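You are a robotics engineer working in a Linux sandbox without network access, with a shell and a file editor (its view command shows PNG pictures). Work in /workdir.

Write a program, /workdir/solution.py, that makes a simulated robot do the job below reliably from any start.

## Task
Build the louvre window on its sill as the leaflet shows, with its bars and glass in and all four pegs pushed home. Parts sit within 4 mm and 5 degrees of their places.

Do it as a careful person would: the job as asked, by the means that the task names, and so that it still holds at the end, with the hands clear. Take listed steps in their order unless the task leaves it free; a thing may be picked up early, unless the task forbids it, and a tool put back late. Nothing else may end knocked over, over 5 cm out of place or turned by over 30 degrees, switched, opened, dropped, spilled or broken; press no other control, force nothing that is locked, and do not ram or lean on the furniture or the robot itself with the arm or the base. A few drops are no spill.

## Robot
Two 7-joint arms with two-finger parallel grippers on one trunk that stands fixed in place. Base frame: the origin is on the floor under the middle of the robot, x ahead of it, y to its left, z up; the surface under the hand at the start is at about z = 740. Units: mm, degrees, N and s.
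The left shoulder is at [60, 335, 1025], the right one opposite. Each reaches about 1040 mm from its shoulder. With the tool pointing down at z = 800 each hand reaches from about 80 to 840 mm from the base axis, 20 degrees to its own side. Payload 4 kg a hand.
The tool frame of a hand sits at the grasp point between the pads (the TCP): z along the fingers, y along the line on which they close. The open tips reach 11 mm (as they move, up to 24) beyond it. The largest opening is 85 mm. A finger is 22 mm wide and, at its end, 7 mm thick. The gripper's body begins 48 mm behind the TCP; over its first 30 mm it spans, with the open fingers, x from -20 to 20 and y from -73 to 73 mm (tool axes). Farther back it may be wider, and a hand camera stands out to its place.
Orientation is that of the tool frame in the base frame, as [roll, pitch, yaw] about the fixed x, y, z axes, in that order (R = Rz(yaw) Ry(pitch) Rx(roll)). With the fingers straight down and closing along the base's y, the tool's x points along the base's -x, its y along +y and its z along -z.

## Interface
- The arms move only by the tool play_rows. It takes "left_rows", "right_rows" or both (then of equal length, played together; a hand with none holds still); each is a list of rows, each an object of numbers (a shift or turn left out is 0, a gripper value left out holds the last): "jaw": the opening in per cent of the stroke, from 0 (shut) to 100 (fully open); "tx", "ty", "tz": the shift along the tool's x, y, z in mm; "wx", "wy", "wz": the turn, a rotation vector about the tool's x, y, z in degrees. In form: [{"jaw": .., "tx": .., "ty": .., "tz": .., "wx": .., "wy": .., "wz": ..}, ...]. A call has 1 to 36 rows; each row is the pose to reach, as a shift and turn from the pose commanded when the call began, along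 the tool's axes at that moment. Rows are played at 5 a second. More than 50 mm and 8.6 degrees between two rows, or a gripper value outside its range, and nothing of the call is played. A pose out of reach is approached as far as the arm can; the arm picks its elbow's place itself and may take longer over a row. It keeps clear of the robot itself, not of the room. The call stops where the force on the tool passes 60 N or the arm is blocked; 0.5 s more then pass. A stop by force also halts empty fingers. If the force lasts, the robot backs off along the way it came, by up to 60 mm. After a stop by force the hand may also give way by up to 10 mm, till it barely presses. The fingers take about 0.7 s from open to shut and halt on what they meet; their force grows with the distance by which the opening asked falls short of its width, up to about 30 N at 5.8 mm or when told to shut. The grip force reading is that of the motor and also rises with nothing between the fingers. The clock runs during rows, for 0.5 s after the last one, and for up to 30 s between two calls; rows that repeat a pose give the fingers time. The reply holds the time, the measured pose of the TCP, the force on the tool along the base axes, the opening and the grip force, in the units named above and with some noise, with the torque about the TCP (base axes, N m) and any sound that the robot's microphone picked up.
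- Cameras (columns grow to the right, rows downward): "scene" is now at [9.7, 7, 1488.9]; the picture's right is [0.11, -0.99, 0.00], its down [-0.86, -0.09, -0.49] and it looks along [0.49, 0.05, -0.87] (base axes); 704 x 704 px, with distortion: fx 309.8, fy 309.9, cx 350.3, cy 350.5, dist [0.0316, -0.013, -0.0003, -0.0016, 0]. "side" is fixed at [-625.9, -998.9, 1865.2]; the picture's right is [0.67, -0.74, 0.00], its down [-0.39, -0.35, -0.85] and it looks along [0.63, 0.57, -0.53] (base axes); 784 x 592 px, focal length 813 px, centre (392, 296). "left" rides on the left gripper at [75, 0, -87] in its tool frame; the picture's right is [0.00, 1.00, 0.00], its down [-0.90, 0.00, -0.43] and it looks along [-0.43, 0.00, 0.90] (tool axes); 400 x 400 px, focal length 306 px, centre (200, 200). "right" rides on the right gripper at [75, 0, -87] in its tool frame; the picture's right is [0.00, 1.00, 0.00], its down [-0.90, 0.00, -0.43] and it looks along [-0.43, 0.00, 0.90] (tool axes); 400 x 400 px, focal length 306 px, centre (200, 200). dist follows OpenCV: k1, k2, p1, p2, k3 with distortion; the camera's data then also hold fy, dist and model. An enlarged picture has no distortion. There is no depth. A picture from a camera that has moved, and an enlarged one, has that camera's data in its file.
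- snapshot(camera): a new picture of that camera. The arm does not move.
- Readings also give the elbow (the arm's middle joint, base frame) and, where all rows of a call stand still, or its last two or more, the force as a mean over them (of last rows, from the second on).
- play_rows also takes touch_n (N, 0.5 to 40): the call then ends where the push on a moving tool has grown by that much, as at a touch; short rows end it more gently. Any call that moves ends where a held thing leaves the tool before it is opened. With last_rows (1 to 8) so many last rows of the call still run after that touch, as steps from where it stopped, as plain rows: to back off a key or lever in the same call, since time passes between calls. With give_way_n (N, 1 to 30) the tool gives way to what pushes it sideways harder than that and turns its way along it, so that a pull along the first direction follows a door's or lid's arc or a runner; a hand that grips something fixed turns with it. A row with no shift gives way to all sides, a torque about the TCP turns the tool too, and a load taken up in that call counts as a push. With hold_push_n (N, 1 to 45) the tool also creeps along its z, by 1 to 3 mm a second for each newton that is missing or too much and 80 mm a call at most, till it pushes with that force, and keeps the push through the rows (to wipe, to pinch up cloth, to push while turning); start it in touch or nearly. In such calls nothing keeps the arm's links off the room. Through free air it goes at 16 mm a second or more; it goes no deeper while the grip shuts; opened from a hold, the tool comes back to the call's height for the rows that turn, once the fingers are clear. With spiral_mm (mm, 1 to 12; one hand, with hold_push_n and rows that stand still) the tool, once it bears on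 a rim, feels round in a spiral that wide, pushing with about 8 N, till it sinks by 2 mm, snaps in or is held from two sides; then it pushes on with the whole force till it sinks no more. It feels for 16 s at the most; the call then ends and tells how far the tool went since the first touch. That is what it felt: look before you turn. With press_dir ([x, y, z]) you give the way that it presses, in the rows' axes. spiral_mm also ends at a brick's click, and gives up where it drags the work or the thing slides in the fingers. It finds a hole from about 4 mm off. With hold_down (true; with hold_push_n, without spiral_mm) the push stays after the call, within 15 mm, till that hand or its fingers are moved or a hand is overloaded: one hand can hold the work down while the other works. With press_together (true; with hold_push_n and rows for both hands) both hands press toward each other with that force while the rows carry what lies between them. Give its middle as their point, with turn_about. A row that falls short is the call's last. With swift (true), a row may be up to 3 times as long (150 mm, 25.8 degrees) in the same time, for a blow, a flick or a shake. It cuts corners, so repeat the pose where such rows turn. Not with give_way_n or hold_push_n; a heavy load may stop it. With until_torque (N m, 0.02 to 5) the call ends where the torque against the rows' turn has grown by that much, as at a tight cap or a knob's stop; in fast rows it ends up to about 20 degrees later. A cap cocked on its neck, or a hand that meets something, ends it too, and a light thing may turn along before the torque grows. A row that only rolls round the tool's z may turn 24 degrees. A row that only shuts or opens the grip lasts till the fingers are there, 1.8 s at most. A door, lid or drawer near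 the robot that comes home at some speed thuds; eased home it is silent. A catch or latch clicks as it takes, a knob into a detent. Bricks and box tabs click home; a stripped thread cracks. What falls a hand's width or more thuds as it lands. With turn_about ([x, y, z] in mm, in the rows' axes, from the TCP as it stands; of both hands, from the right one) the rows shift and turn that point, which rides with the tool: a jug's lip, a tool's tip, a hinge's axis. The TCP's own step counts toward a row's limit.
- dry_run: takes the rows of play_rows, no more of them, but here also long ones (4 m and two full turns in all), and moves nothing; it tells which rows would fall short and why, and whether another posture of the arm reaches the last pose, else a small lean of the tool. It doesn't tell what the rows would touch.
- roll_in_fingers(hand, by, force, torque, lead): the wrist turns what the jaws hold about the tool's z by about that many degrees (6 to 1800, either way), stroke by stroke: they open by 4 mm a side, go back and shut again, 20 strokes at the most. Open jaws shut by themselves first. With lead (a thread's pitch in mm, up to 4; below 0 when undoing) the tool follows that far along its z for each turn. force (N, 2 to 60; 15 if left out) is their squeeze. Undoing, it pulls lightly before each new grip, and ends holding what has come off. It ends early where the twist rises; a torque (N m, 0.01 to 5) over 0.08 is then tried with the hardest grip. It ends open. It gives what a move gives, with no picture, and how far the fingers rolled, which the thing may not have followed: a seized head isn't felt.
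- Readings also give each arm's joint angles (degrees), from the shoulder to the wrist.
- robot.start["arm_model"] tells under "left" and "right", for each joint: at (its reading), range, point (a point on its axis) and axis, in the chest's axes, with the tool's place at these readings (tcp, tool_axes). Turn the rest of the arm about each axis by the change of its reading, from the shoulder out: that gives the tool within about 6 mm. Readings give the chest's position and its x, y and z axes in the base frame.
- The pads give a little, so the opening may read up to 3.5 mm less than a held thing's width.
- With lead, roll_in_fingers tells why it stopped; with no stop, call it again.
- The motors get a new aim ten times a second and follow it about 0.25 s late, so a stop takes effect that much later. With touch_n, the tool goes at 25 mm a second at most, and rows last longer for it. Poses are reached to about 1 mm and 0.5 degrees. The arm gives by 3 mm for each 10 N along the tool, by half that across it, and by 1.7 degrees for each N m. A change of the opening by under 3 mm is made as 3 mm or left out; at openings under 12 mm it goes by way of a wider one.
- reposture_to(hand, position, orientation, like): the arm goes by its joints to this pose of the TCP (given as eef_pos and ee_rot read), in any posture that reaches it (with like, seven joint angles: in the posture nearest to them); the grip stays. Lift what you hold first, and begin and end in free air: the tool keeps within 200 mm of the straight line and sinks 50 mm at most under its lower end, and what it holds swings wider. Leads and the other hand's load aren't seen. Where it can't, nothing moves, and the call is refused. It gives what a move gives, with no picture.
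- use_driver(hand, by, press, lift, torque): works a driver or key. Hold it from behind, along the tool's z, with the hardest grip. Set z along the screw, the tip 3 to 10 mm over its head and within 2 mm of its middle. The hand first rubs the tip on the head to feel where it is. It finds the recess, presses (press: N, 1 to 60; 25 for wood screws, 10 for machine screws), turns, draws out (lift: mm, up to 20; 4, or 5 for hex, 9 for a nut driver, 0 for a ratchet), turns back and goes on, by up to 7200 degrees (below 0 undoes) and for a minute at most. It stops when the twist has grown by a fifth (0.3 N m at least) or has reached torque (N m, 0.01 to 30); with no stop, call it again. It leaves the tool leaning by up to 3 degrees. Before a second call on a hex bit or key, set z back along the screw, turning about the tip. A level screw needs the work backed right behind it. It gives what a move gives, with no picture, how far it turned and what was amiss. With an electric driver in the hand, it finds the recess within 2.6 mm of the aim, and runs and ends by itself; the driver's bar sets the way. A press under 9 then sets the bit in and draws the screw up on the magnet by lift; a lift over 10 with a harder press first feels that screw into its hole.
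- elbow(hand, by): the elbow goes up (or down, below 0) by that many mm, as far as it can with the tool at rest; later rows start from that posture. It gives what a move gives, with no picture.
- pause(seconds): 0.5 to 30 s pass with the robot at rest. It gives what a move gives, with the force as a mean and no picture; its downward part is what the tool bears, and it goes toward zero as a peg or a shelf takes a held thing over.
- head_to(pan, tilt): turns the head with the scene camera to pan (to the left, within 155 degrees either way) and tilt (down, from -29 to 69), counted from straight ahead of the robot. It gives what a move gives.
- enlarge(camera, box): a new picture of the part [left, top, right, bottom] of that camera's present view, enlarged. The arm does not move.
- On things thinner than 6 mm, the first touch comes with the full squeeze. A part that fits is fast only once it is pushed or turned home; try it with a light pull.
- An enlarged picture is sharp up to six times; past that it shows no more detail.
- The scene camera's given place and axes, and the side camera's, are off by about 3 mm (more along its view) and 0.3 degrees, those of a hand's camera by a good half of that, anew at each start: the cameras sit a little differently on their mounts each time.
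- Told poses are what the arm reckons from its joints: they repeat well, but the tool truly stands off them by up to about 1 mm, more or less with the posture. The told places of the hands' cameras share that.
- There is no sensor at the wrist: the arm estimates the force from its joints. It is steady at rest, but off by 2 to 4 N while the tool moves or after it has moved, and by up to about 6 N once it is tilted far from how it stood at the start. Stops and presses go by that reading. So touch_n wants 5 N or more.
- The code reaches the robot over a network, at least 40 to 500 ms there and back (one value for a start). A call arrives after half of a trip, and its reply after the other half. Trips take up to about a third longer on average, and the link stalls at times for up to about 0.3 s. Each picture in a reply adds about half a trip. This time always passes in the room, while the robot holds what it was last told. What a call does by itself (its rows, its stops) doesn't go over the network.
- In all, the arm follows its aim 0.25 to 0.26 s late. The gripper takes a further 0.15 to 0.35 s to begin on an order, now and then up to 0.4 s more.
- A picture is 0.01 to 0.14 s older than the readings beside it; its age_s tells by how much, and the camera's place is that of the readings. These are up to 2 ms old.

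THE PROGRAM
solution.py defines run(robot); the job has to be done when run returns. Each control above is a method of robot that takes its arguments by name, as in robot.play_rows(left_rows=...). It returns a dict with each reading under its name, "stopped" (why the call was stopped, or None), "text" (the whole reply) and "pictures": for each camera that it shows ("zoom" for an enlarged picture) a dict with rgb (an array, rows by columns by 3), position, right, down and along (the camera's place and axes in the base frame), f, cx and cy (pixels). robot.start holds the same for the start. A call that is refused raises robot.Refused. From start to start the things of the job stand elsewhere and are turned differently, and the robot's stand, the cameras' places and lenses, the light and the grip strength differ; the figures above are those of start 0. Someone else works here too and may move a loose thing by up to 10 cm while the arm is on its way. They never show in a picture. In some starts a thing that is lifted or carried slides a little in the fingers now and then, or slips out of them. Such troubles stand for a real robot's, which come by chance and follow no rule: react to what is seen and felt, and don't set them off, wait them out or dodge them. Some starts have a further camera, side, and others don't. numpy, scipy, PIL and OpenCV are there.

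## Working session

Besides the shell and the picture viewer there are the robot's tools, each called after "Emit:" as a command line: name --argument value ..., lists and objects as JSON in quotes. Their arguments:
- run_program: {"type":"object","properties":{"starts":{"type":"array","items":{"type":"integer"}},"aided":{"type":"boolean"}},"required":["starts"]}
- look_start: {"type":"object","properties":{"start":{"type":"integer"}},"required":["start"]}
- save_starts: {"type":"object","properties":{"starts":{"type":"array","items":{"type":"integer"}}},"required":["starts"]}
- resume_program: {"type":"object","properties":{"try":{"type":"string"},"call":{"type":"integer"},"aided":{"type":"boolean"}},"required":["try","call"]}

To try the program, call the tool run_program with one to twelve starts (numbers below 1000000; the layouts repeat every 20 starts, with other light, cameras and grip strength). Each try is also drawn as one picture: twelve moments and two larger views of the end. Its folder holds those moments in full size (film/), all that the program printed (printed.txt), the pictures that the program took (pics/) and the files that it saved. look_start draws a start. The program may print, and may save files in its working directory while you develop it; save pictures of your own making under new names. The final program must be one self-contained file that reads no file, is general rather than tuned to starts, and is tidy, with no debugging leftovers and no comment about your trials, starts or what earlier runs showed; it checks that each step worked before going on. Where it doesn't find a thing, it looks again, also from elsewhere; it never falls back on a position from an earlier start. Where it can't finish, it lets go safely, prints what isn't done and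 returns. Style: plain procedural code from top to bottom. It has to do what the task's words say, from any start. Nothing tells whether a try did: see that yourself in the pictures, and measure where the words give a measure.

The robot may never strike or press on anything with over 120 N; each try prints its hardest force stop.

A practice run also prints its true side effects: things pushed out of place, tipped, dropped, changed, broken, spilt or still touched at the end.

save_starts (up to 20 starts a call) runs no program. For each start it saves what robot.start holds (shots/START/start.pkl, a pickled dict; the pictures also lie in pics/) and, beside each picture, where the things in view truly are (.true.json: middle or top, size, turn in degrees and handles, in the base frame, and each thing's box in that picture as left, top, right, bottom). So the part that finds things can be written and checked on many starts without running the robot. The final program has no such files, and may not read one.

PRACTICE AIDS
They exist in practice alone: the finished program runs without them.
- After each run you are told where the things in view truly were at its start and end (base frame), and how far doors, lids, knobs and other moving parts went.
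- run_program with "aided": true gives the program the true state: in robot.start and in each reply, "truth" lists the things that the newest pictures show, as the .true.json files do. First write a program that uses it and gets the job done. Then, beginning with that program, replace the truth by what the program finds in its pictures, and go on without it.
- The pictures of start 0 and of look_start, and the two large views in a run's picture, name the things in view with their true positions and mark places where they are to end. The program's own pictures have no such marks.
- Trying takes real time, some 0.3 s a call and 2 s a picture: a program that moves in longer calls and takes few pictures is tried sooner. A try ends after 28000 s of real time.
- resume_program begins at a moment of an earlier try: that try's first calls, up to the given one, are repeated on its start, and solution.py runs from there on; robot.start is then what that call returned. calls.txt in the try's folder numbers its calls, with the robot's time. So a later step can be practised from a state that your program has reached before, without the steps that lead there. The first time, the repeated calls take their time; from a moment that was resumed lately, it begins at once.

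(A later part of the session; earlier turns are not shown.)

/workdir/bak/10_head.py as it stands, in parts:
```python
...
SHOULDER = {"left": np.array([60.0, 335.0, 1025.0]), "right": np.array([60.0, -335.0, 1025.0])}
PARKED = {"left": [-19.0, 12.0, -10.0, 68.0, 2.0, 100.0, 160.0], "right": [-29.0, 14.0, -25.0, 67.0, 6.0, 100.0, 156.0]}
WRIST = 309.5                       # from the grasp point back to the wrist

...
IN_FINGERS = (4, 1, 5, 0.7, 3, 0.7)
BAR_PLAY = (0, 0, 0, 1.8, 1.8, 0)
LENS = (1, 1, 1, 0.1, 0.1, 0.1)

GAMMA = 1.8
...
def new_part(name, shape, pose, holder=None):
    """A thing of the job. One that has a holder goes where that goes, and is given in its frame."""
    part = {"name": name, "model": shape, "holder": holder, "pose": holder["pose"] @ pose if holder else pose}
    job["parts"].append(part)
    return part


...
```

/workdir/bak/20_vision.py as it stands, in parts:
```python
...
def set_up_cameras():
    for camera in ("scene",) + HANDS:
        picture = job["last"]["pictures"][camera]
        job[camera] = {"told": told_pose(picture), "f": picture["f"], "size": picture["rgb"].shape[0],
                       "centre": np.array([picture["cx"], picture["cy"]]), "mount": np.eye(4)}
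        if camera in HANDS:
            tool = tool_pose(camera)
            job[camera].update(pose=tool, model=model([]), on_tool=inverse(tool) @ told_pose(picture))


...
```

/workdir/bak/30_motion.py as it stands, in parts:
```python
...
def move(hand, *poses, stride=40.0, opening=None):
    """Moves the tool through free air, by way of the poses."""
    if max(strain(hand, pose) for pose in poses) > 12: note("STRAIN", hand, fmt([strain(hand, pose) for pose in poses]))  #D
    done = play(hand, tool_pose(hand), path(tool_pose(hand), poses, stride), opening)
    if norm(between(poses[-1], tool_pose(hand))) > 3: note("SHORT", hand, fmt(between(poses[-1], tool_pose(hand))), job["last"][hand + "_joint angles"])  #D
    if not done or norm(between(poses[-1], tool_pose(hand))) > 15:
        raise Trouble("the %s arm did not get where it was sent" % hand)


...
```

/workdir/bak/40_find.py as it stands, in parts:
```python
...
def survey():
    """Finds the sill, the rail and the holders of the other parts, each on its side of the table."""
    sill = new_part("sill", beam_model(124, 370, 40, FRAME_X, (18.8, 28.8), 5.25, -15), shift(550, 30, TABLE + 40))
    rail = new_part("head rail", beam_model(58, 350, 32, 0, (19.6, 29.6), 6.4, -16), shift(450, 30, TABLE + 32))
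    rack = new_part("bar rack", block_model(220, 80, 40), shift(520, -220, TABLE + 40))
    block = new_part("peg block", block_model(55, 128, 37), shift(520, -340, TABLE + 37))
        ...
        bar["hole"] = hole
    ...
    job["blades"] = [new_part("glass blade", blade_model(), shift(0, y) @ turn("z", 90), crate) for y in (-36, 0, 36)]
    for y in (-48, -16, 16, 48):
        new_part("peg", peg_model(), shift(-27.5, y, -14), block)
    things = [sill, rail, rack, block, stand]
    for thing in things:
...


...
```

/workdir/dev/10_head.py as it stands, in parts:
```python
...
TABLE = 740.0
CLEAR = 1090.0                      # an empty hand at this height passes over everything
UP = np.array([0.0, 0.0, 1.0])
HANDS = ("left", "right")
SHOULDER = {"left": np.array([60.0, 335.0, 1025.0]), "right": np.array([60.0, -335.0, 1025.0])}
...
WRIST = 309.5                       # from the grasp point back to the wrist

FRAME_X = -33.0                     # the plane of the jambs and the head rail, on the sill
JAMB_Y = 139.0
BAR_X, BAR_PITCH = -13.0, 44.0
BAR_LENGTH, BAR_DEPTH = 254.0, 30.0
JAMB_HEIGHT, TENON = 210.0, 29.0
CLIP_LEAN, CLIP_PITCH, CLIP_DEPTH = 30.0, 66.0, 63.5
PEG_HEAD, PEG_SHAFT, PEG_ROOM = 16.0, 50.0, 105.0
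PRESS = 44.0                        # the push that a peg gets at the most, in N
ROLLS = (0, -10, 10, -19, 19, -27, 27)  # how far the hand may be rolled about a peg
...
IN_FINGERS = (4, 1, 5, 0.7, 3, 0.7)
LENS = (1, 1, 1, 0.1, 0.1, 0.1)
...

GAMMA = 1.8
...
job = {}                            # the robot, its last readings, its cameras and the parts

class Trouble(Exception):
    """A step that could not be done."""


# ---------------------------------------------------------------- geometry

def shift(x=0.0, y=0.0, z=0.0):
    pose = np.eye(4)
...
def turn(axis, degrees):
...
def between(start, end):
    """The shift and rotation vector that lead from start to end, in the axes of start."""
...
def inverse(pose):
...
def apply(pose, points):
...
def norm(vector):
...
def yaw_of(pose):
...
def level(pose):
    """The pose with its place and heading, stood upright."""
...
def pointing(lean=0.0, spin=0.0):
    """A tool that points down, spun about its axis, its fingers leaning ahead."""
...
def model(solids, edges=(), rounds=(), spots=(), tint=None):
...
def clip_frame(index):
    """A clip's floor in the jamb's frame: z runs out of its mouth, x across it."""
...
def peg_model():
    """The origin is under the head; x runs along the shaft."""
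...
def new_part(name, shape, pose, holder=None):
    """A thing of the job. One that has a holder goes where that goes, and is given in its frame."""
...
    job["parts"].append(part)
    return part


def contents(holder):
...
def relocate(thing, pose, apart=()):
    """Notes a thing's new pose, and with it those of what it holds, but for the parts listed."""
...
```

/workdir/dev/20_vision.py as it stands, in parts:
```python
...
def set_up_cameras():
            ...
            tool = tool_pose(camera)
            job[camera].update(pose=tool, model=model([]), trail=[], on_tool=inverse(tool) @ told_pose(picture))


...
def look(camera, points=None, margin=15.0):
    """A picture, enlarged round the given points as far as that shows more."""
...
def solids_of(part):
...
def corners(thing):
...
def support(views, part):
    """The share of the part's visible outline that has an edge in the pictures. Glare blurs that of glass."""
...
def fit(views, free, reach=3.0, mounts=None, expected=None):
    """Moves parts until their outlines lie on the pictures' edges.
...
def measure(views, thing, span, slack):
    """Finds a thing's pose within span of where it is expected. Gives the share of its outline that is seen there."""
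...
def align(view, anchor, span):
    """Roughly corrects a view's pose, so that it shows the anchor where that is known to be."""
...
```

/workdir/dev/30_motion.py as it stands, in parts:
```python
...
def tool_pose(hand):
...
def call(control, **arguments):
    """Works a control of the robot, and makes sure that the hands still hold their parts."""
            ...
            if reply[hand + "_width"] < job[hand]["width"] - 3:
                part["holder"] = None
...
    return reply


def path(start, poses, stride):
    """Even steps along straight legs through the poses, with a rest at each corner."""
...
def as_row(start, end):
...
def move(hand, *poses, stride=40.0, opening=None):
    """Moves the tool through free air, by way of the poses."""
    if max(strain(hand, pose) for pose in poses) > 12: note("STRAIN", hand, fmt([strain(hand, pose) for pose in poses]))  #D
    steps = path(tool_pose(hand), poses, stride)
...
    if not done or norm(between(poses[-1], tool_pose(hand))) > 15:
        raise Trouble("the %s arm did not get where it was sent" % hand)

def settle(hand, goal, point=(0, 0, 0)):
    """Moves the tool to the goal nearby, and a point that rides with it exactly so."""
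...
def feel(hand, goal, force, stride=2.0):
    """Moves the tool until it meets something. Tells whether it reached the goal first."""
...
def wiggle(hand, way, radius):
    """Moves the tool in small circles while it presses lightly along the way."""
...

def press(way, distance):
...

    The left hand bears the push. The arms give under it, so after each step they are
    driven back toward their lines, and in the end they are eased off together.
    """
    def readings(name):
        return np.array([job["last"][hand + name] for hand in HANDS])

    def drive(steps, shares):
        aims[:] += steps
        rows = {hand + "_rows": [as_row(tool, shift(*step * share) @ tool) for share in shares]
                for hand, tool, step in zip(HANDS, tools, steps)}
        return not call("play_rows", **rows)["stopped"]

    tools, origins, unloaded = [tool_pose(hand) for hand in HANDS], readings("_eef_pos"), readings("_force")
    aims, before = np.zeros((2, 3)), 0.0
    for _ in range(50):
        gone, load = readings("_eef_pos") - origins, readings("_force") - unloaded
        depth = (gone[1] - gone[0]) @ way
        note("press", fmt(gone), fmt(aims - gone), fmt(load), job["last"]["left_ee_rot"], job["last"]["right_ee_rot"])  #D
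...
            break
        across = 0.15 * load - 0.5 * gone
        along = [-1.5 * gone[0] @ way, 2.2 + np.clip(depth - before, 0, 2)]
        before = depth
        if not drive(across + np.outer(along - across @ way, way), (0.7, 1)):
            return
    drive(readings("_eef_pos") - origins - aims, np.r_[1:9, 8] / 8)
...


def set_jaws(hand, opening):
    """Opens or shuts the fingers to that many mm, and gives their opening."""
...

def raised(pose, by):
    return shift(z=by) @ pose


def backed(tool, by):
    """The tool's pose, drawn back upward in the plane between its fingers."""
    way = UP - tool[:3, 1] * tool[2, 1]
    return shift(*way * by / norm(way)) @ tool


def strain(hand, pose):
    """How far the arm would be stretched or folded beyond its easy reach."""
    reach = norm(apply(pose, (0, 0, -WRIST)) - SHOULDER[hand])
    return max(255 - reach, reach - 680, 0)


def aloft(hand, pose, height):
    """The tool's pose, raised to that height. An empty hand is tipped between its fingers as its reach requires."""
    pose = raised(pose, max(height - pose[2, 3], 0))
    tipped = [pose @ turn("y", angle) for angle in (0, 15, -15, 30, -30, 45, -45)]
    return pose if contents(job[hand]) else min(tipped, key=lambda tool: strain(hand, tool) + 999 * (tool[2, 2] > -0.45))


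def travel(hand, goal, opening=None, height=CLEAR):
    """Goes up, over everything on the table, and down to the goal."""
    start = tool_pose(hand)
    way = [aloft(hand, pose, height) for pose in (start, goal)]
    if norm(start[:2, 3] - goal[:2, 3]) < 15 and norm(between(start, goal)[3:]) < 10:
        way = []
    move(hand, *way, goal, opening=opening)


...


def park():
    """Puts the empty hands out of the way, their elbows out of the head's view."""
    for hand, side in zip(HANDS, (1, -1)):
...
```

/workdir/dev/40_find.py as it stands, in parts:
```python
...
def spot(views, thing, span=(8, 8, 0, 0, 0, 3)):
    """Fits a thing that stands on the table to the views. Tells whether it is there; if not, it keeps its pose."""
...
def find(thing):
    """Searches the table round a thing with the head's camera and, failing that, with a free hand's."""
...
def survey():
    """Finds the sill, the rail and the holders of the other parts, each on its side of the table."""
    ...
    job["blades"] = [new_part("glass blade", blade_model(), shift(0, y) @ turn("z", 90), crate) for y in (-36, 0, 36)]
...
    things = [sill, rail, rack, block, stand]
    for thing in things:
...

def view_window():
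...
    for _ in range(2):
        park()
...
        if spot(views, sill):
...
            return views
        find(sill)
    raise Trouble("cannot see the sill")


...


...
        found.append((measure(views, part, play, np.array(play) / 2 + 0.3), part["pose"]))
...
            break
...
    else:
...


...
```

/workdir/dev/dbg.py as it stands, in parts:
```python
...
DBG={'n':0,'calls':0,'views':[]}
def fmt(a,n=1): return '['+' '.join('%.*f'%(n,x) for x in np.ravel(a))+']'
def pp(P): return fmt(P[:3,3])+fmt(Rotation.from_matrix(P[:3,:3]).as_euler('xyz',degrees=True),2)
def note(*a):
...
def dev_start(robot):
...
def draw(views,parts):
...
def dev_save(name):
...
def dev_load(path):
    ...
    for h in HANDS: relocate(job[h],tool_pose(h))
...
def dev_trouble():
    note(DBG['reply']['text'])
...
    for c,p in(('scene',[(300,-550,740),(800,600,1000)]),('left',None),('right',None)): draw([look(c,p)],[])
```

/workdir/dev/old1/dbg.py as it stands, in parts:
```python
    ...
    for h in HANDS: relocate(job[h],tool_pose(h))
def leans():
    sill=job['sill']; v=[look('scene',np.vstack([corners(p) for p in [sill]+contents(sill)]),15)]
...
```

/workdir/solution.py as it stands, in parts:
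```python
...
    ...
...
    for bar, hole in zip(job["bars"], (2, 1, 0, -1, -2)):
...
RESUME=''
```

```bash
cd /workdir && ls -la dev/*0_*.py && mkdir -p bak && cp dev/*0_*.py bak/ && python - <<'E'
import re
def sub(path, old, new, count=1):
    s=open(path).read(); assert old in s, (path, old); open(path,'w').write(s.replace(old,new,count))
h='dev/10_head.py'
sub(h,'''PARKED = {"left": [-19.0, 12.0, -10.0, 68.0, 2.0, 100.0, 160.0], "right": [-29.0, 14.0, -25.0, 67.0, 6.0, 100.0, 156.0]}
''','''PARKED = [-50.0, 21.0, -61.0, 66.0, 19.0, 103.0, 144.0]     # the joints of an arm with its elbow out
''')
sub(h,'''BAR_PLAY = (0, 0, 0, 1.8, 1.8, 0)
LENS = (1, 1, 1, 0.1, 0.1, 0.1)
''','''LENS = (1, 1, 1, 0.1, 0.1, 0.1)
IN_SEAT = {"bar": (0, 0, 0, 1.8, 1.8, 0), "jamb": (1, 1, 12, 1, 1, 1), "peg": (4, 1.5, 1, 0, 0, 0),
           "glass blade": (4, 3, 0, 0, 2, 1), "head rail": (5, 4, 16, 2, 1, 1)}
''')
sub(h,'''class Trouble(Exception):
    """A step that could not be done."""


class Astray(Trouble):
    """A part has left the fingers, or is not where it was put."""
''','''class Trouble(Exception):
    """A step that could not be done."""
''')
sub(h,'''    part = {"name": name, "model": shape, "holder": holder, "pose": holder["pose"] @ pose if holder else pose}
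''','''    part = {"name": name, "model": shape, "holder": holder, "pose": holder["pose"] @ pose if holder else pose,
            "store": (holder, pose), "home": False}
''')
sub('dev/20_vision.py','job[camera].update(pose=tool, model=model([]), on_tool=','job[camera].update(pose=tool, model=model([]), trail=[], on_tool=')

m='dev/30_motion.py'
sub(m,'''                part["holder"] = None
                raise Astray("the %s slipped out of the fingers" % part["name"])
''','''                part["holder"] = None
                set_jaws(hand, job[hand]["width"] + 12)
                raise Trouble("the %s slipped out of the fingers" % part["name"])
''')
sub(m,'''    done = play(hand, tool_pose(hand), path(tool_pose(hand), poses, stride), opening)
    if norm(between(poses[-1], tool_pose(hand))) > 3: note("SHORT", hand, fmt(between(poses[-1], tool_pose(hand))), job["last"][hand + "_joint angles"])  #D
''','''    steps = path(tool_pose(hand), poses, stride)
    done = play(hand, tool_pose(hand), steps, opening)
    job[hand]["trail"] += steps[:np.argmin([norm(between(step, tool_pose(hand))) for step in steps]) + 1]
    if norm(between(poses[-1], tool_pose(hand))) > 5: note("SHORT", hand, fmt(between(poses[-1], tool_pose(hand))), job["last"][hand + "_joint angles"])  #D
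''')
s=open(m).read()
a=s.index('def press('); b=s.index('def set_jaws')
s=s[:a]+'''def press(way, distance):
    """Presses the right hand along the way until it stands firm, about distance mm ahead.

    The left hand bears the push. The arms give under it, so after each step they are
    driven back toward their lines, and in the end they are eased off together.
    """
    def readings(name):
        return np.array([job["last"][hand + name] for hand in HANDS])

    def drive(steps, shares):
        aims[:] += steps
        rows = {hand + "_rows": [as_row(tool, shift(*step * share) @ tool) for share in shares]
                for hand, tool, step in zip(HANDS, tools, steps)}
        return not call("play_rows", **rows)["stopped"]

    tools, origins, unloaded = [tool_pose(hand) for hand in HANDS], readings("_eef_pos"), readings("_force")
    aims, before = np.zeros((2, 3)), 0.0
    for _ in range(50):
        gone, load = readings("_eef_pos") - origins, readings("_force") - unloaded
        depth = (gone[1] - gone[0]) @ way
        note("press", fmt(gone), fmt(aims - gone), fmt(load), job["last"]["left_ee_rot"], job["last"]["right_ee_rot"])  #D
        if norm(load).max() > (PRESS if depth < distance else 0.75 * PRESS) or norm(aims - gone).max() > 27 or depth > distance + 8:
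            break
        across = 0.15 * load - 0.5 * gone
        along = [-1.5 * gone[0] @ way, 2.2 + np.clip(depth - before, 0, 2)]
        before = depth
        if not drive(across + np.outer(along - across @ way, way), (0.7, 1)):
            return
    drive(readings("_eef_pos") - origins - aims, np.r_[1:9, 8] / 8)
    note("eased", "%.1f of %.1f" % (depth, distance), fmt(readings("_eef_pos") - origins), fmt(readings("_force") - unloaded), job["last"]["right_joint angles"])  #D


'''+s[b:]
a=s.index('def raised(')
s=s[:a]+'''def raised(pose, by):
    return shift(z=by) @ pose


def backed(tool, by):
    """The tool's pose, drawn back upward in the plane between its fingers."""
    way = UP - tool[:3, 1] * tool[2, 1]
    return shift(*way * by / norm(way)) @ tool


def strain(hand, pose):
    """How far the arm would be stretched or folded beyond its easy reach."""
    reach = norm(apply(pose, (0, 0, -WRIST)) - SHOULDER[hand])
    return max(255 - reach, reach - 680, 0)


def aloft(hand, pose, height):
    """The tool's pose, raised to that height. An empty hand is tipped between its fingers as its reach requires."""
    pose = raised(pose, max(height - pose[2, 3], 0))
    tipped = [pose @ turn("y", angle) for angle in (0, 15, -15, 30, -30, 45, -45)]
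    return pose if contents(job[hand]) else min(tipped, key=lambda tool: strain(hand, tool) + 999 * (tool[2, 2] > -0.45))


def travel(hand, goal, opening=None, height=CLEAR):
    """Goes up, over everything on the table, and down to the goal."""
    start = tool_pose(hand)
    way = [aloft(hand, pose, height) for pose in (start, goal)]
    if norm(start[:2, 3] - goal[:2, 3]) < 15 and norm(between(start, goal)[3:]) < 10:
        way = []
    move(hand, *way, goal, opening=opening)


def descend(hand, goal):
    """Comes down the last of the way to the goal, feeling for what may be in between."""
    if not feel(hand, goal, 10, stride=5.0):
        raise Trouble("something is in the way of the %s hand" % hand)


def park():
    """Puts the empty hands out of the way, their elbows out of the head's view."""
    for hand, side in zip(HANDS, (1, -1)):
        if contents(job[hand]):
            continue
        goal = shift(450, 410 * side, 1180) @ pointing(0, 30 * side)
        try:
            if norm(between(tool_pose(hand), goal)) > 10:
                travel(hand, goal)
        except Trouble:
            if tool_pose(hand)[2, 3] < CLEAR + 40:
                raise
        if np.abs(np.subtract(job["last"][hand + "_joint angles"], PARKED)).max() > 35:
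            note("reposture", hand, job["last"][hand + "_joint angles"], job["last"][hand + "_elbow"])  #D
            try:
                call("reposture_to", hand=hand, position=goal[:3, 3].tolist(), orientation=[180.0, 0.0, side * -150.0], like=PARKED)
            except job["robot"].Refused as refusal:
                print("The %s arm keeps its posture: %s" % (hand, refusal))
            note("    ->", job["last"][hand + "_joint angles"], job["last"][hand + "_elbow"], pp(tool_pose(hand)))  #D
'''
open(m,'w').write(s)

f='dev/40_find.py'
s=open(f).read()
s=s.replace('''    for bar, hole in zip(job["bars"], (2, 1, 0, -1, -2)):
        bar["hole"] = hole
''','')
s=s.replace('''    for y in (-48, -16, 16, 48):
        new_part("peg", peg_model(), shift(-27.5, y, -14), block)
''','''    job["pegs"] = [new_part("peg", peg_model(), shift(-27.5, y, -14), block) for y in (-48, -16, 16, 48)]
''')
a=s.index('def view_window')
s=s[:a]+'''def view_window():
    """A picture of the window with the arms out of the way; the sill and a head rail on it are fitted to it."""
    sill, rail = job["sill"], job["rail"]
    for _ in range(2):
        park()
        views = [look("scene", np.vstack([corners(sill), corners(sill) + (-60, 0, 0), apply(sill["pose"], [(FRAME_X, y, 245) for y in (-175, 175)])]), 20)]
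        if spot(views, sill):
            if rail["home"]:
                measure(views, rail, (4, 4, 2, 1, 1, 1), (2, 2, 0.3, 0.3, 0.3, 0.5))
            return views
        find(sill)
    raise Trouble("cannot see the sill")


def seat_of(part):
    """Where a part belongs, on the sill or the head rail as that stands now."""
    return part["beam"]["pose"] @ part["seat"]


def inspect(views, part):
    """Looks for a part in its seat, where it then counts as held by the sill. Tells whether it is home."""
    before, guesses, found = part["pose"], [(0, IN_SEAT[part["name"]])], []
    if part["name"] == "peg":
        guesses += [(out, (4, 1.5 + out / 6, 1 + out / 3, 0, 3 + out / 3, 3 + out / 4)) for out in range(7, 57, 7)]
    for out, play in guesses:
        part["pose"] = seat_of(part) @ shift(-out)
        found.append((measure(views, part, play, np.array(play) / 2 + 0.3), part["pose"]))
        if found[-1][0] > 0.95:
            break
    seen, part["pose"] = max(found, key=lambda result: result[0])
    off = between(seat_of(part), part["pose"])
    note("inspect", part["name"], views[0]["id"], fmt(off), fmt([f[0] for f in found], 2)); draw(views, [job["sill"], part])  #D
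    if seen > (0.85 if part["name"] == "peg" else 0.65):
        part.update(holder=job["sill"], home=max(abs(off[0]), abs(off[1]) - 1, off[2]) < 2.5)
    else:
        part.update(holder=None, home=False, pose=before)
    return part["home"]


def find_rail():
    """Finds the head rail where it lies on the table."""
    rail = job["rail"]
    rail["pose"] = raised(level(rail["pose"]), TABLE + 32 - rail["pose"][2, 3])
    find(rail)


def find_stray(part):
    """Finds a part that is neither in the fingers nor in its seat."""
    holder, place = part["store"]
    if holder is None:
        return find_rail()
    part.update(holder=holder, pose=holder["pose"] @ place)
    find(holder)
    views = [look("scene", corners(part), 30)]
    note("stray", part["name"], views[0]["id"], support(views, part)); draw(views, [holder, part])  #D
    if support(views, part) < 0.7:
        part["holder"] = None
        raise Trouble("cannot find the " + part["name"])
'''
open(f,'w').write(s)
E
cat > dev/50_handle.py <<'E'

# ---------------------------------------------------------------- handling parts

def held(hand):
    return contents(job[hand])[0]


def pick(hand, part, grip, opening, width, hover, lift):
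    """Takes a part from above and lifts it, unless the hand has it; grip is the tool's pose in the part's frame."""
    if part["holder"] is job[hand]:
        return
    base = part["holder"] or part
    for _ in range(4):
        travel(hand, backed(part["pose"] @ grip, hover), opening)
        views = [look(hand, corners(base), 25)]
        if not spot(views, base):
            find(base)
            continue
        draw(views, [base] + contents(base))  #D
        goal = part["pose"] @ grip
        move(hand, backed(goal, 50))
        if feel(hand, goal, 10, stride=5.0):
            note("grip", part["name"], fmt(between(goal, tool_pose(hand))), job["last"][hand + "_joint angles"])  #D
            if abs(set_jaws(hand, 0) - width) < 3:
                part["holder"] = job[hand]
                job[hand].update(width=width, trail=[])
                if lift:
                    move(hand, backed(tool_pose(hand), lift), stride=15.0)
                job[hand]["trail"] = [tool_pose(hand)]
                return
            note("WIDTH", job["last"][hand + "_width"])  #D
            set_jaws(hand, opening)
        move(hand, backed(tool_pose(hand), hover))
    raise Trouble("cannot get hold of the " + part["name"])


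def tool_for(hand, goal):
    """The tool's pose that puts the held part at the goal."""
    return goal @ inverse(held(hand)["pose"]) @ tool_pose(hand)


def sight(hand, anchors, margin):
    """Measures the held part, which may have slid, against the parts that it is to meet.

    Gives how far it is from where it was thought to be, or None if it or they are not seen.
    """
    part, tool = held(hand), tool_pose(hand)
    before, points, found = part["pose"], corners(part), []
    views = [look(hand, points[points[:, 2] < points[:, 2].min() + 130], margin), look("scene", points, 70)]
    for view in views:
        align(view, anchors[0], (3, 3, 3, 0, 0, 0))
    fit(views, [(anchor, np.zeros(6)) for anchor in anchors], 1.5, {view["camera"]: LENS for view in views})
    for slide, span in ((0, (10, 2, 20, 1, 5, 1)), (25, (12, 2, 15, 1, 8, 1)), (0, (25, 3, 25, 2, 15, 2))):
        job[hand]["pose"], part["pose"] = tool, before
        relocate(job[hand], backed(tool, -slide))
        found.append((measure(views, job[hand], span, np.array(IN_FINGERS) * (3 if found else 1)), part["pose"]))
        if found[-1][0] > 0.85:
            break
    seen, part["pose"] = max(found, key=lambda result: result[0])
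    job[hand]["pose"] = tool
    note("sight", [v["id"] for v in views], fmt(between(tool, part["pose"] @ inverse(before) @ tool)), "held", fmt([f[0] for f in found], 2), fmt([support([v], job[hand]) for v in views], 2), "anchors", fmt([support([v], a) for a in anchors for v in views], 2), [fmt(apply(v["pose"] @ inverse(v["told"] @ job[v["camera"]]["mount"]), points.mean(0)) - points.mean(0), 1) for v in views]); draw(views, [job[hand]] + anchors)  #D
    if seen > 0.68 and support(views, anchors[0]) > 0.6:
        return norm(corners(part) - points).max()
    part["pose"] = before
    return None


def slide_in(hand, seat, way, force, circles, short):
    """Pushes the held part along the way to its seat; where it sticks, with circles of these radii.

    Tells whether it got there, or less than short mm from it.
    """
    part = held(hand)

    def left():
        note("in", fmt(between(seat, part["pose"]), 2), fmt(job["last"][hand + "_force"]))  #D
        return (seat[:3, 3] - part["pose"][:3, 3]) @ way
    for radius in (0, *circles):
        if radius:
            wiggle(hand, way, radius)
        feel(hand, shift(*way * (left() + 4)) @ tool_pose(hand), force)
        if left() < short:
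            return True
    return False


def insert(hand, anchors, seat, entry, lead, force, gap, circles=(), short=6.0):
    """Puts the held part into the seat, which is a pose on the first of the anchors.

    entry leads from the seat to where the part just meets the mouth, in the part's frame.
    lead is the point that goes in first. Before each go it is measured, gap mm from the mouth.
    """
    part, entry = held(hand), np.array(entry, float)
    out = entry / norm(entry)
    way = -seat[:3, :3] @ out
    for _ in range(5):
        move(hand, tool_for(hand, seat @ shift(*entry + gap * out)), stride=15.0)
        error = sight(hand, anchors, gap + 20)
        if error is None:
            raise Trouble("the %s or its place is not to be seen where it should be" % part["name"])
        if error > 8:
            continue
        settle(hand, tool_for(hand, seat @ shift(*entry + 5 * out)), apply(inverse(tool_pose(hand)) @ part["pose"], lead))
        note("lined", fmt(apply(part["pose"], lead) - apply(seat @ shift(*entry + 5 * out), lead), 2), fmt(between(seat, part["pose"])[3:], 2), job["last"][hand + "_joint angles"])  #D
        if slide_in(hand, seat, way, force, circles, short):
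            return
        depth = (part["pose"][:3, 3] - apply(seat, entry)) @ way
        move(hand, shift(*-way * (depth + 8)) @ tool_pose(hand), stride=3.0)
    raise Trouble("the %s does not go in" % part["name"])


def let_go(hand, opening, back=60.0):
    held(hand)["holder"] = None
    set_jaws(hand, opening)
    move(hand, backed(tool_pose(hand), back), stride=15.0)


def retrace(hand):
    """Carries the held part back along the way it came, to just over where it was taken."""
    trail = job[hand]["trail"]
    done = play(hand, tool_pose(hand), [step for pose, after in zip([tool_pose(hand)] + trail[::-1], trail[::-1])
                                        for step in path(pose, [after], 45.0)[:-1]])
    job[hand]["trail"] = [tool_pose(hand)]
    return done


def put_down(hand):
    """Lowers the held part until it rests on something, and lets go."""
    feel(hand, raised(tool_pose(hand), TABLE - 40 - corners(held(hand))[:, 2].min()), 8, stride=3.0)
    let_go(hand, job[hand]["width"] + 15)
E
cat > dev/60_steps.py <<'E'

# ---------------------------------------------------------------- bars, jambs and glass

def bar_seat(hole):
    """A bar's place on the sill, turned so that the right hand reaches it at ease."""
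    seat = shift(BAR_X, hole * BAR_PITCH, -BAR_DEPTH)
    heading = np.degrees(np.arctan2(*(apply(job["sill"]["pose"], seat[:3, 3]) - SHOULDER["right"])[1::-1]))
    return seat @ turn("z", (heading - yaw_of(job["sill"]["pose"])) / 2 - 10)


def steady_bar(hand):
    """Eases the grip, and lets the bar come to rest between the fingers."""
    call("play_rows", **{hand + "_rows": [{"jaw": 13.5 / 0.85}] * 8})


def put_bar(bar):
    hand = "right"
    pick(hand, bar, shift(z=BAR_LENGTH - 12) @ pointing(28), 30, 10, hover=60, lift=72)
    move(hand, tool_for(hand, raised(seat_of(bar), BAR_DEPTH + 38)))
    insert(hand, [job["sill"]], seat_of(bar), (0, 0, BAR_DEPTH), (0, 0, 0), 9, gap=38)
    steady_bar(hand)
    let_go(hand, 30, 45)


def put_jamb(jamb):
    hand, sill = "left", job["sill"]
    pick(hand, jamb, shift(z=JAMB_HEIGHT + 7) @ pointing(18), 55, 28, hover=60, lift=70)
    x, y, _ = apply(inverse(sill["pose"]), jamb["pose"][:3, 3])
    way = [(min(x, -125), y), (-125, jamb["seat"][1, 3]), jamb["seat"][:2, 3]]
    move(hand, *[tool_for(hand, sill["pose"] @ shift(x, y, TENON + 40)) for x, y in way], stride=25.0)
    insert(hand, [sill], seat_of(jamb), (0, 0, TENON), (0, 0, -TENON), 12, gap=40)
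    let_go(hand, 55)


def put_blade(blade):
    hand = "left"
    pick(hand, blade, shift(z=64) @ pointing(0, 90), 24, 5, hover=170, lift=90)
    travel(hand, tool_for(hand, seat_of(blade) @ shift(z=125)), height=1110)
    insert(hand, [job["sill"], *job["jambs"]], seat_of(blade), (0, 0, CLIP_DEPTH + 8), (0, 0, 0), 8, gap=28)
    let_go(hand, 16, 70)


# ---------------------------------------------------------------- the head rail

def stand_bars():
    """Stands the bars upright, for they can lean in their holes by more than those of the head rail take up."""
    hand = "right"
    for _ in range(10):
        views, leans = view_window(), []
        for bar in job["bars"]:
            if inspect(views, bar):
                top = seat_of(bar) @ shift(z=BAR_LENGTH)
                leans.append((top, apply(bar["pose"], (0, 0, BAR_LENGTH)) - top[:3, 3]))
        note("LEANS", *[fmt(lean[:2]) for _, lean in leans])  #D
        leans = [(top, lean) for top, lean in leans if norm(lean[:2]) > 2.5]
        if not leans:
            return
        for top, lean in leans:
            upright = top @ shift(-5, 0, 4) @ pointing(22)
            travel(hand, backed(shift(*lean) @ upright, 30), 24, height=1045)
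            settle(hand, shift(*lean) @ upright)
            set_jaws(hand, 0)
            settle(hand, raised(upright, -0.5))
            steady_bar(hand)
            set_jaws(hand, 24)
            move(hand, backed(tool_pose(hand), 30), stride=15.0)


def pick_rail(lift):
    pick("left", job["rail"], shift(z=-6) @ turn("x", -12) @ pointing(0, 90), 85, 58, hover=150, lift=lift)


def clear_rail():
    """Lays the head rail far enough from the sill for the pegs to go in."""
    hand, rail, sill = "left", job["rail"], job["sill"]
    for _ in range(3):
        if rail["holder"]:
            put_down(hand)
        find_rail()
        if apply(inverse(sill["pose"]), corners(rail))[:, 0].max() < -62 - PEG_ROOM:
            return
        pick_rail(12)
        aside = apply(inverse(sill["pose"]), rail["pose"][:3, 3])[1]
        move(hand, tool_for(hand, sill["pose"] @ shift(-62 - PEG_ROOM - 35, aside, 4)), stride=15.0)
        put_down(hand)
    raise Trouble("the head rail lies in the way of the pegs")


def put_rail(rail):
    hand, sill = "left", job["sill"]
    if rail["holder"] is sill:
        pick_rail(60)
    else:
        if rail["holder"]:
            put_down(hand)
        stand_bars()
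        find_rail()
        pick_rail(30)
        travel(hand, tool_for(hand, raised(seat_of(rail), TENON + 25)), height=1100)
    insert(hand, [sill, *job["jambs"]], seat_of(rail), (0, 0, TENON), (0, 0, -32), 8, gap=25, circles=(3, 5), short=4.0)
    let_go(hand, 85, 40)


# ---------------------------------------------------------------- pegs

def peg_grip(roll=0):
    return turn("x", roll) @ shift(-19, 0, 12) @ pointing(14)


def gap_to_rack(points):
    pose, half = solids_of(job["rack"])[0]
    return (np.abs(apply(inverse(pose), points)) - half)[:, :2].max(1).min()


def next_peg():
    """An end peg of the block, with the roll of the grip, away from the other pegs, that the arm needs for it."""
    pegs = contents(job["block"])

    def cost(choice):
        peg, roll = choice
        fingers = apply(peg["pose"] @ peg_grip(roll), [(x, y, z) for x in (-11, 11) for y in (-21, 21) for z in (-5, 24)])
        drawn = peg["pose"] @ shift(-PEG_SHAFT - 6) @ peg_grip(roll)
        return strain("right", drawn) + 20 * max(-gap_to_rack(fingers), 0)
    peg, peg["roll"] = min([(pegs[0 if roll >= 0 else -1], roll) for roll in ROLLS], key=cost)
    return peg


def room_for_pegs(pegs):
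    """The least shift of the peg block that lets the fingers draw each peg out past the bar rack."""
    sweep = [(x, y, 0) for x in range(-88, 1, 4) for y in (-21, 0, 21)]
    points = np.vstack([corners(job["block"])] + [apply(peg["pose"], sweep) for peg in pegs])
    steps = sorted(((x, y, 0) for x in range(-44, 45, 2) for y in range(-44, 1, 2)), key=np.linalg.norm)
    return next((step for step in steps if gap_to_rack(points + step) > 1), (0, 0, 0))


def fetch_peg(peg):
    """Draws a peg out of the block."""
    hand, block = "right", job["block"]
    pick(hand, peg, peg_grip(peg["roll"]), 22, 15, hover=100, lift=0)
    aside = shift(*room_for_pegs([peg] + contents(block)))
    note("aside", fmt(aside[:3, 3]), "roll", peg["roll"])  #D
    relocate(block, aside @ block["pose"])
    move(hand, aside @ tool_pose(hand), tool_for(hand, aside @ peg["pose"] @ shift(-PEG_SHAFT - 6)), stride=6.0)
    peg["pose"] = peg["pose"] @ turn("x", peg["roll"])
    job[hand]["trail"] = [tool_pose(hand)]


def rolled(hand, axis, tool, liked=0):
    """The turn about a peg's axis that lets the arm reach a tool pose, which is given in the peg's frame."""
    return turn("x", min(ROLLS, key=lambda roll: strain(hand, axis @ turn("x", roll) @ tool) + abs(roll - liked) / 100))


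def back_beam(peg):
    """Sets the shut left fingers against the back of the beam, in line with the peg."""
    seat = seat_of(peg)
    tool = shift(11.5 - 2 * peg["seat"][0, 3], 0, -3) @ pointing(0, 90) @ shift(z=-24)
    goal = seat @ rolled("left", seat, tool) @ tool
    behind = shift(*7 * seat[:3, 0]) @ goal
    travel("left", raised(behind, 30), opening=0)
    descend("left", behind)
    feel("left", goal, 6, stride=1.0)
    note("backed", fmt(apply(inverse(seat) @ tool_pose("left"), (0, 0, 24)) + (2 * peg["seat"][0, 3], 0, 0)), fmt(job["last"]["left_force"]), job["last"]["left_joint angles"], job["last"]["left_elbow"])  #D


def hands_off(peg):
    """Takes both hands away along the peg's axis, the right one upward as well."""
    way = seat_of(peg)[:3, 0]
    move("left", shift(*8 * way) @ tool_pose("left"), stride=5.0)
    move("right", shift(*-12 * way) @ tool_pose("right"), shift(*40 * UP - 40 * way) @ tool_pose("right"), stride=10.0)


def start_peg(peg):
    """Sets a peg into its hole, as far as it goes with ease."""
    hand = "right"
    if peg["holder"] is job["block"]:
        fetch_peg(peg)
    seat = seat_of(peg)
    start = seat @ rolled(hand, seat @ shift(-PEG_SHAFT - 20), peg_grip()) @ shift(30 - PEG_SHAFT)
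    travel(hand, tool_for(hand, start @ shift(-50)))
    back_beam(peg)
    insert(hand, [peg["beam"]], start, (-30, 0, 0), (PEG_SHAFT, 0, 0), 8, gap=20, short=25.5)
    peg["holder"] = None
    set_jaws(hand, 24)


def push_peg(peg):
    """Pushes a peg home with the edge of the shut right fingertips, held so that the wrist bears little of it."""
    hand, seat = "right", seat_of(peg)
    proud = -between(seat, peg["pose"])[0]
    lean, low = (20, 4) if peg["beam"] is job["sill"] else (55, 1)
    tool = shift(-proud - PEG_HEAD - 9, 0, -low) @ pointing(lean) @ shift(11, 0, -24)
    ready = seat @ rolled(hand, seat, tool, 19 if peg["seat"][1, 3] > 0 else 0) @ tool
    travel(hand, raised(ready, 35), opening=0)
    back_beam(peg)
    descend(hand, ready)
    settle(hand, ready)
    press(seat[:3, 0], proud + 9)


def put_peg(peg):
    if peg["beam"] is job["sill"]:
        clear_rail()
    if peg["holder"] is job["sill"]:
        push_peg(peg)
    else:
        start_peg(peg)
    hands_off(peg)


# ---------------------------------------------------------------- the job

def install(part, beam, seat, put):
    """Works at a part until a picture shows it home in its seat on the beam."""
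    if any(p["home"] and p["name"] == part["name"] and p["beam"] is beam and norm(p["seat"][:3, 3] - seat[:3, 3]) < 1 for p in job["parts"]): return  #D
    part.update(beam=beam, seat=seat)
    for attempt in range(7):
        dev_save("%s%d_%d" % (part["name"], sum(p["home"] and p["name"] == part["name"] for p in job["parts"]) + 1, attempt))  #D
        try:
            put(part)
        except Trouble as trouble:
            note("TROUBLE", trouble); dev_trouble()  #D
            print("Looking again, as %s." % trouble)
            for hand in HANDS:
                if contents(job[hand]):
                    retrace(hand)
        views = view_window()
        if any(part["holder"] is job[hand] for hand in HANDS):
            continue
        if inspect(views, part):
            return
        if part["holder"] is None:
            find_stray(part)
    raise Trouble("the %s does not go home" % part["name"])


def build():
    """The leaflet's steps in their order, and a last look at every part."""
    sill, rail = job["sill"], job["rail"]
    for bar, hole in zip(job["bars"], (2, 1, 0, -1, -2)):
        install(bar, sill, bar_seat(hole), put_bar)
    for jamb, y in zip(job["jambs"], (JAMB_Y, -JAMB_Y)):
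        install(jamb, sill, shift(FRAME_X, y), put_jamb)
    for y in (JAMB_Y, -JAMB_Y):
        install(next_peg(), sill, shift(-62, y, -15), put_peg)
    for index, blade in enumerate(job["blades"]):
        install(blade, sill, shift(FRAME_X) @ clip_frame(index), put_blade)
    install(rail, sill, shift(FRAME_X, 0, JAMB_HEIGHT + 32), put_rail)
    for y in (JAMB_Y, -JAMB_Y):
        install(next_peg(), rail, shift(-29, y, -16), put_peg)
    views = view_window()
    for part in contents(sill):
        inspect(views, part)


def stand_down():
    """Puts down what the hands hold, where it came from if the way there is free, and parks them."""
    for hand in HANDS:
        for step in (retrace, put_down):
            try:
                if contents(job[hand]):
                    step(hand)
            except (Trouble, job["robot"].Refused) as trouble:
                print("While standing down:", trouble)
    try:
        park()
    except (Trouble, job["robot"].Refused) as trouble:
        print("While standing down:", trouble)
E
cat > dev/90_run.py <<'E'


def run(robot):
    job.clear()
    job.update(robot=robot, last=dict(robot.start), parts=[])
    dev_start(robot)  #D
    set_up_cameras()
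    try:
        if not dev_resume():  #D
            survey()  #D
        #F survey()
        build()
    except (Trouble, robot.Refused) as trouble:
        note("GAVE UP", trouble); dev_trouble()  #D
        print("Stopping, as %s." % trouble)
        stand_down()
    missing = [part["name"] for part in job["parts"] if part["name"] in IN_SEAT and not part["home"]]
    print("Not in place: %s." % ", ".join(missing) if missing else "The window is built.")
E
cat > build.sh <<'E'
#!/bin/bash
# build.sh [pickle-to-resume-from] [extra file] -> dev solution ; build.sh final -> tidy solution
cd /workdir
if [ "$1" = final ]; then cat dev/[1-9]0_*.py | grep -v '#D$' | sed 's/#F //' > solution.py
else (cat dev/[1-9]0_*.py dev/dbg.py; echo "RESUME='$1'"; [ -n "$2" ] && cat $2) > solution.py; fi
python -m py_compile solution.py && wc -l solution.py && python -m pyflakes solution.py 2>/dev/null
E
python - <<'E'
s=open('/workdir/dev/dbg.py').read()
a=s.index('def leans()')
s=s[:a]+'''def dev_resume():
    if RESUME: dev_load(RESUME)
    if 'dev_hook' in globals(): dev_hook()
    return bool(RESUME)
def dev_trouble():
    note(DBG['reply']['text'])
    dev_save('trouble%d'%DBG['calls'])
    for c,p in(('scene',[(300,-550,740),(800,600,1000)]),('left',None),('right',None)): draw([look(c,p)],[])
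'''
open('/workdir/dev/dbg.py','w').write(s)
E
./build.sh
```

```text
-rw-r--r-- 1 agent agent  9341 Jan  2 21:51 dev/10_head.py
-rw-r--r-- 1 agent agent 15748 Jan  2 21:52 dev/20_vision.py
-rw-r--r-- 1 agent agent  7370 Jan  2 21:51 dev/30_motion.py
-rw-r--r-- 1 agent agent  6211 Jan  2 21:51 dev/40_find.py
-rw-r--r-- 1 agent agent  4775 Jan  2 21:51 dev/50_handle.py
-rw-r--r-- 1 agent agent  9577 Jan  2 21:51 dev/60_steps.py
-rw-r--r-- 1 agent agent   578 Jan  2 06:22 dev/90_run.py
1340 solution.py
```

```bash
cd /workdir && python - <<'E'
def sub(path, old, new, count=1):
    s=open(path).read(); assert old in s, (path, old); open(path,'w').write(s.replace(old,new,count))
p='dev/60_steps.py'
sub(p,'pointing(28), 30, 10','pointing(22), 30, 10')
sub(p,'''    peg, peg["roll"] = min([(pegs[0 if roll >= 0 else -1], roll) for roll in ROLLS], key=cost)
    return peg
''','''    peg, roll = min([(pegs[0 if roll >= 0 else -1], roll) for roll in ROLLS], key=cost)
    peg["roll"] = roll
    return peg
''')
s=open(p).read()
a=s.index('def clear_rail'); b=s.index('    insert(hand, [sill, *job["jambs"]], seat_of(rail)')
s=s[:a]+'''def lay_rail():
    """Lays the held head rail on the table, far enough from the sill for the pegs to go in."""
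    hand, sill = "left", job["sill"]
    aside = apply(inverse(sill["pose"]), job["rail"]["pose"][:3, 3])[1]
    travel(hand, tool_for(hand, sill["pose"] @ shift(-62 - PEG_ROOM - 35, aside, 4)), height=tool_pose(hand)[2, 3])
    put_down(hand)


def clear_rail():
    """Moves the head rail if it lies in the way of the sill's pegs."""
    rail = job["rail"]
    for _ in range(3):
        if not rail["holder"]:
            find_rail()
            if apply(inverse(job["sill"]["pose"]), corners(rail))[:, 0].max() < -62 - PEG_ROOM:
                return
        pick_rail(12)
        lay_rail()
    raise Trouble("the head rail lies in the way of the pegs")


def put_rail(rail):
    hand, sill = "left", job["sill"]
    if rail["holder"]:
        pick_rail(60)
        lay_rail()
    stand_bars()
    find_rail()
    pick_rail(30)
    travel(hand, tool_for(hand, raised(seat_of(rail), TENON + 25)), height=1100)
'''+s[b:]
open(p,'w').write(s)
sub('dev/50_handle.py','TABLE - 40 - corners','TABLE - 8 - corners')
E
cat > dev/up.py <<'E'
def dev_hook():
    sill,rail=job['sill'],job['rail']
    for h in HANDS: job[h]['trail']=[]
    job['pegs']=[p for p in job['parts'] if p['name']=='peg']
    for p in job['parts']:
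        p['home']=p['holder'] is sill; p['store']=(None,None)
        if p['home']:
            beam=rail if p['name']=='peg' and p['pose'][2,3]>900 else sill
            loc=(inverse(beam['pose'])@p['pose'])[:3,3]
            seats={'bar':[bar_seat(k) for k in range(-2,3)],'jamb':[shift(FRAME_X,y) for y in(139,-139)],'peg':[shift(-62,y,-15) if beam is sill else shift(-29,y,-16) for y in(139,-139)],
              'glass blade':[shift(FRAME_X)@clip_frame(i) for i in range(3)],'head rail':[shift(FRAME_X,0,242)]}[p['name']]
            p.update(beam=beam,seat=min(seats,key=lambda s:norm(s[:3,3]-loc)))
        elif p['holder']: p['store']=(p['holder'],inverse(p['holder']['pose'])@p['pose'])
E
grep SAVE runs/026_start4[136]/log.txt | grep peg; ./build.sh /workdir/runs/026_start46/job_right_head_peg.pkl dev/up.py
```

```text
runs/026_start41/log.txt:162 ==== SAVE left_sill_peg call 162
runs/026_start43/log.txt:161 ==== SAVE left_sill_peg call 161
runs/026_start43/log.txt:213 ==== SAVE right_sill_peg call 213
runs/026_start43/log.txt:397 ==== SAVE left_head_peg call 397
runs/026_start43/log.txt:491 ==== SAVE right_head_peg call 491
runs/026_start46/log.txt:160 ==== SAVE left_sill_peg call 160
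runs/026_start46/log.txt:226 ==== SAVE right_sill_peg call 226
runs/026_start46/log.txt:513 ==== SAVE left_head_peg call 513
runs/026_start46/log.txt:564 ==== SAVE right_head_peg call 564
1357 solution.py
```

Emit:
resume_program --try "026_start46" --call 564

```text
start 46: the program crashed; ended at 980 s after 0 calls; force stops 0; side effects: none; picture: runs/032_start46/film.png
truly, at the start (base frame, mm): window sill middle [592.0, 39.0, 760.0], turned -92.0 degrees; left jamb middle [459.0, 321.0, 885.0], turned -93.0 degrees; right jamb middle [580.0, 328.0, 885.0], turned -93.0 degrees; burglar bar middle [455.0, -211.0, 875.0], turned -89.0 degrees; burglar bar middle [497.0, -205.0, 875.0], turned -89.0 degrees; burglar bar middle [539.0, -209.0, 875.0], turned -89.0 degrees; burglar bar middle [581.0, -203.0, 875.0], turned -89.0 degrees; burglar bar middle [622.0, -207.0, 875.0], turned -89.0 degrees; glass blade middle [518.0, 524.0, 788.0], turned 21.0 degrees; glass blade middle [531.0, 491.0, 788.0], turned 21.0 degrees; glass blade middle [544.0, 457.0, 788.0], turned 21.0 degrees; head rail middle [371.0, 35.0, 756.0], turned -92.0 degrees; frame peg middle [540.0, -301.0, 763.0], turned -95.0 degrees; frame peg middle [537.0, -332.0, 763.0], turned -95.0 degrees; frame peg middle [534.0, -364.0, 763.0], turned -95.0 degrees; frame peg middle [531.0, -396.0, 763.0], turned -95.0 degrees
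truly, at the end (base frame, mm): window sill middle [568.0, 50.0, 760.0], turned -88.0 degrees; left jamb middle [531.0, 181.0, 885.0], turned -89.0 degrees; right jamb middle [538.0, -83.0, 885.0], turned -89.0 degrees; burglar bar middle [552.0, 137.0, 877.0], turned -80.0 degrees; burglar bar middle [554.0, 94.0, 877.0], turned -80.0 degrees; burglar bar middle [555.0, 49.0, 877.0], turned -77.0 degrees; burglar bar middle [556.0, 5.0, 877.0], turned -80.0 degrees; burglar bar middle [557.0, -38.0, 877.0], turned -79.0 degrees; glass blade middle [522.0, 47.0, 951.0], turned -88.0 degrees; glass blade middle [522.0, 49.0, 885.0], turned -88.0 degrees; glass blade middle [522.0, 49.0, 819.0], turned -88.0 degrees; head rail middle [535.0, 50.0, 1006.0], turned -88.0 degrees; frame peg middle [539.0, -302.0, 763.0], turned -96.0 degrees; frame peg middle [520.0, 189.0, 1005.0], turned -87.0 degrees; frame peg middle [526.0, -90.0, 765.0], turned -88.0 degrees; frame peg middle [518.0, 187.0, 765.0], turned -87.0 degrees
Traceback (most recent call last):
  File "solution.py", line 1274, in run
    set_up_cameras()
    ~~~~~~~~~~~~~~^^
  File "solution.py", line 253, in set_up_cameras
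    picture = job["last"]["pictures"][camera]
              ~~~~~~~~~~~~~~~~~~~~~~~^^^^^^^^
KeyError: 'scene'
```

```bash
cd /workdir && python - <<'E'
def sub(path, old, new, count=1):
    s=open(path).read(); assert old in s, (path, old); open(path,'w').write(s.replace(old,new,count))
sub('dev/90_run.py','''    set_up_cameras()
    try:
        if not dev_resume():  #D
            survey()  #D
        #F survey()
''','''    try:
        if not dev_resume():  #D
            set_up_cameras(); survey()  #D
        #F set_up_cameras()
        #F survey()
''')
sub('dev/60_steps.py','''    pegs = contents(job["block"])

''','''    pegs = contents(job["block"])
    if not pegs: return job["pegs"][0]  #D

''')
E
./build.sh /workdir/runs/026_start46/job_right_head_peg.pkl dev/up.py
```

```text
1358 solution.py
```

Emit:
resume_program --try "026_start46" --call 564

```text
start 46: the program ran to its end; ended at 1072 s after 54 calls; force stops 0; side effects: none; picture: runs/033_start46/film.png
truly, at the start (base frame, mm): window sill middle [592.0, 39.0, 760.0], turned -92.0 degrees; left jamb middle [459.0, 321.0, 885.0], turned -93.0 degrees; right jamb middle [580.0, 328.0, 885.0], turned -93.0 degrees; burglar bar middle [455.0, -211.0, 875.0], turned -89.0 degrees; burglar bar middle [497.0, -205.0, 875.0], turned -89.0 degrees; burglar bar middle [539.0, -209.0, 875.0], turned -89.0 degrees; burglar bar middle [581.0, -203.0, 875.0], turned -89.0 degrees; burglar bar middle [622.0, -207.0, 875.0], turned -89.0 degrees; glass blade middle [518.0, 524.0, 788.0], turned 21.0 degrees; glass blade middle [531.0, 491.0, 788.0], turned 21.0 degrees; glass blade middle [544.0, 457.0, 788.0], turned 21.0 degrees; head rail middle [371.0, 35.0, 756.0],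 turned -92.0 degrees; frame peg middle [540.0, -301.0, 763.0], turned -95.0 degrees; frame peg middle [537.0, -332.0, 763.0], turned -95.0 degrees; frame peg middle [534.0, -364.0, 763.0], turned -95.0 degrees; frame peg middle [531.0, -396.0, 763.0], turned -95.0 degrees
truly, at the end (base frame, mm): window sill middle [568.0, 50.0, 760.0], turned -88.0 degrees; left jamb middle [531.0, 181.0, 885.0], turned -88.0 degrees; right jamb middle [538.0, -83.0, 885.0], turned -88.0 degrees; burglar bar middle [552.0, 137.0, 877.0], turned -80.0 degrees; burglar bar middle [553.0, 94.0, 877.0], turned -80.0 degrees; burglar bar middle [554.0, 49.0, 877.0], turned -77.0 degrees; burglar bar middle [556.0, 5.0, 877.0], turned -80.0 degrees; burglar bar middle [557.0, -38.0, 877.0], turned -79.0 degrees; glass blade middle [522.0, 47.0, 951.0], turned -88.0 degrees; glass blade middle [522.0, 48.0, 885.0], turned -88.0 degrees; glass blade middle [522.0, 49.0, 819.0], turned -88.0 degrees; head rail middle [535.0, 49.0, 1006.0], turned -89.0 degrees; frame peg middle [353.0, -81.0, 746.0], turned 104.0 degrees; frame peg middle [519.0, 188.0, 1005.0], turned -87.0 degrees; frame peg middle [526.0, -90.0, 765.0], turned -88.0 degrees; frame peg middle [518.0, 187.0, 765.0], turned -87.0 degrees
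Stopping, as cannot find the peg.
Not in place: peg.
```

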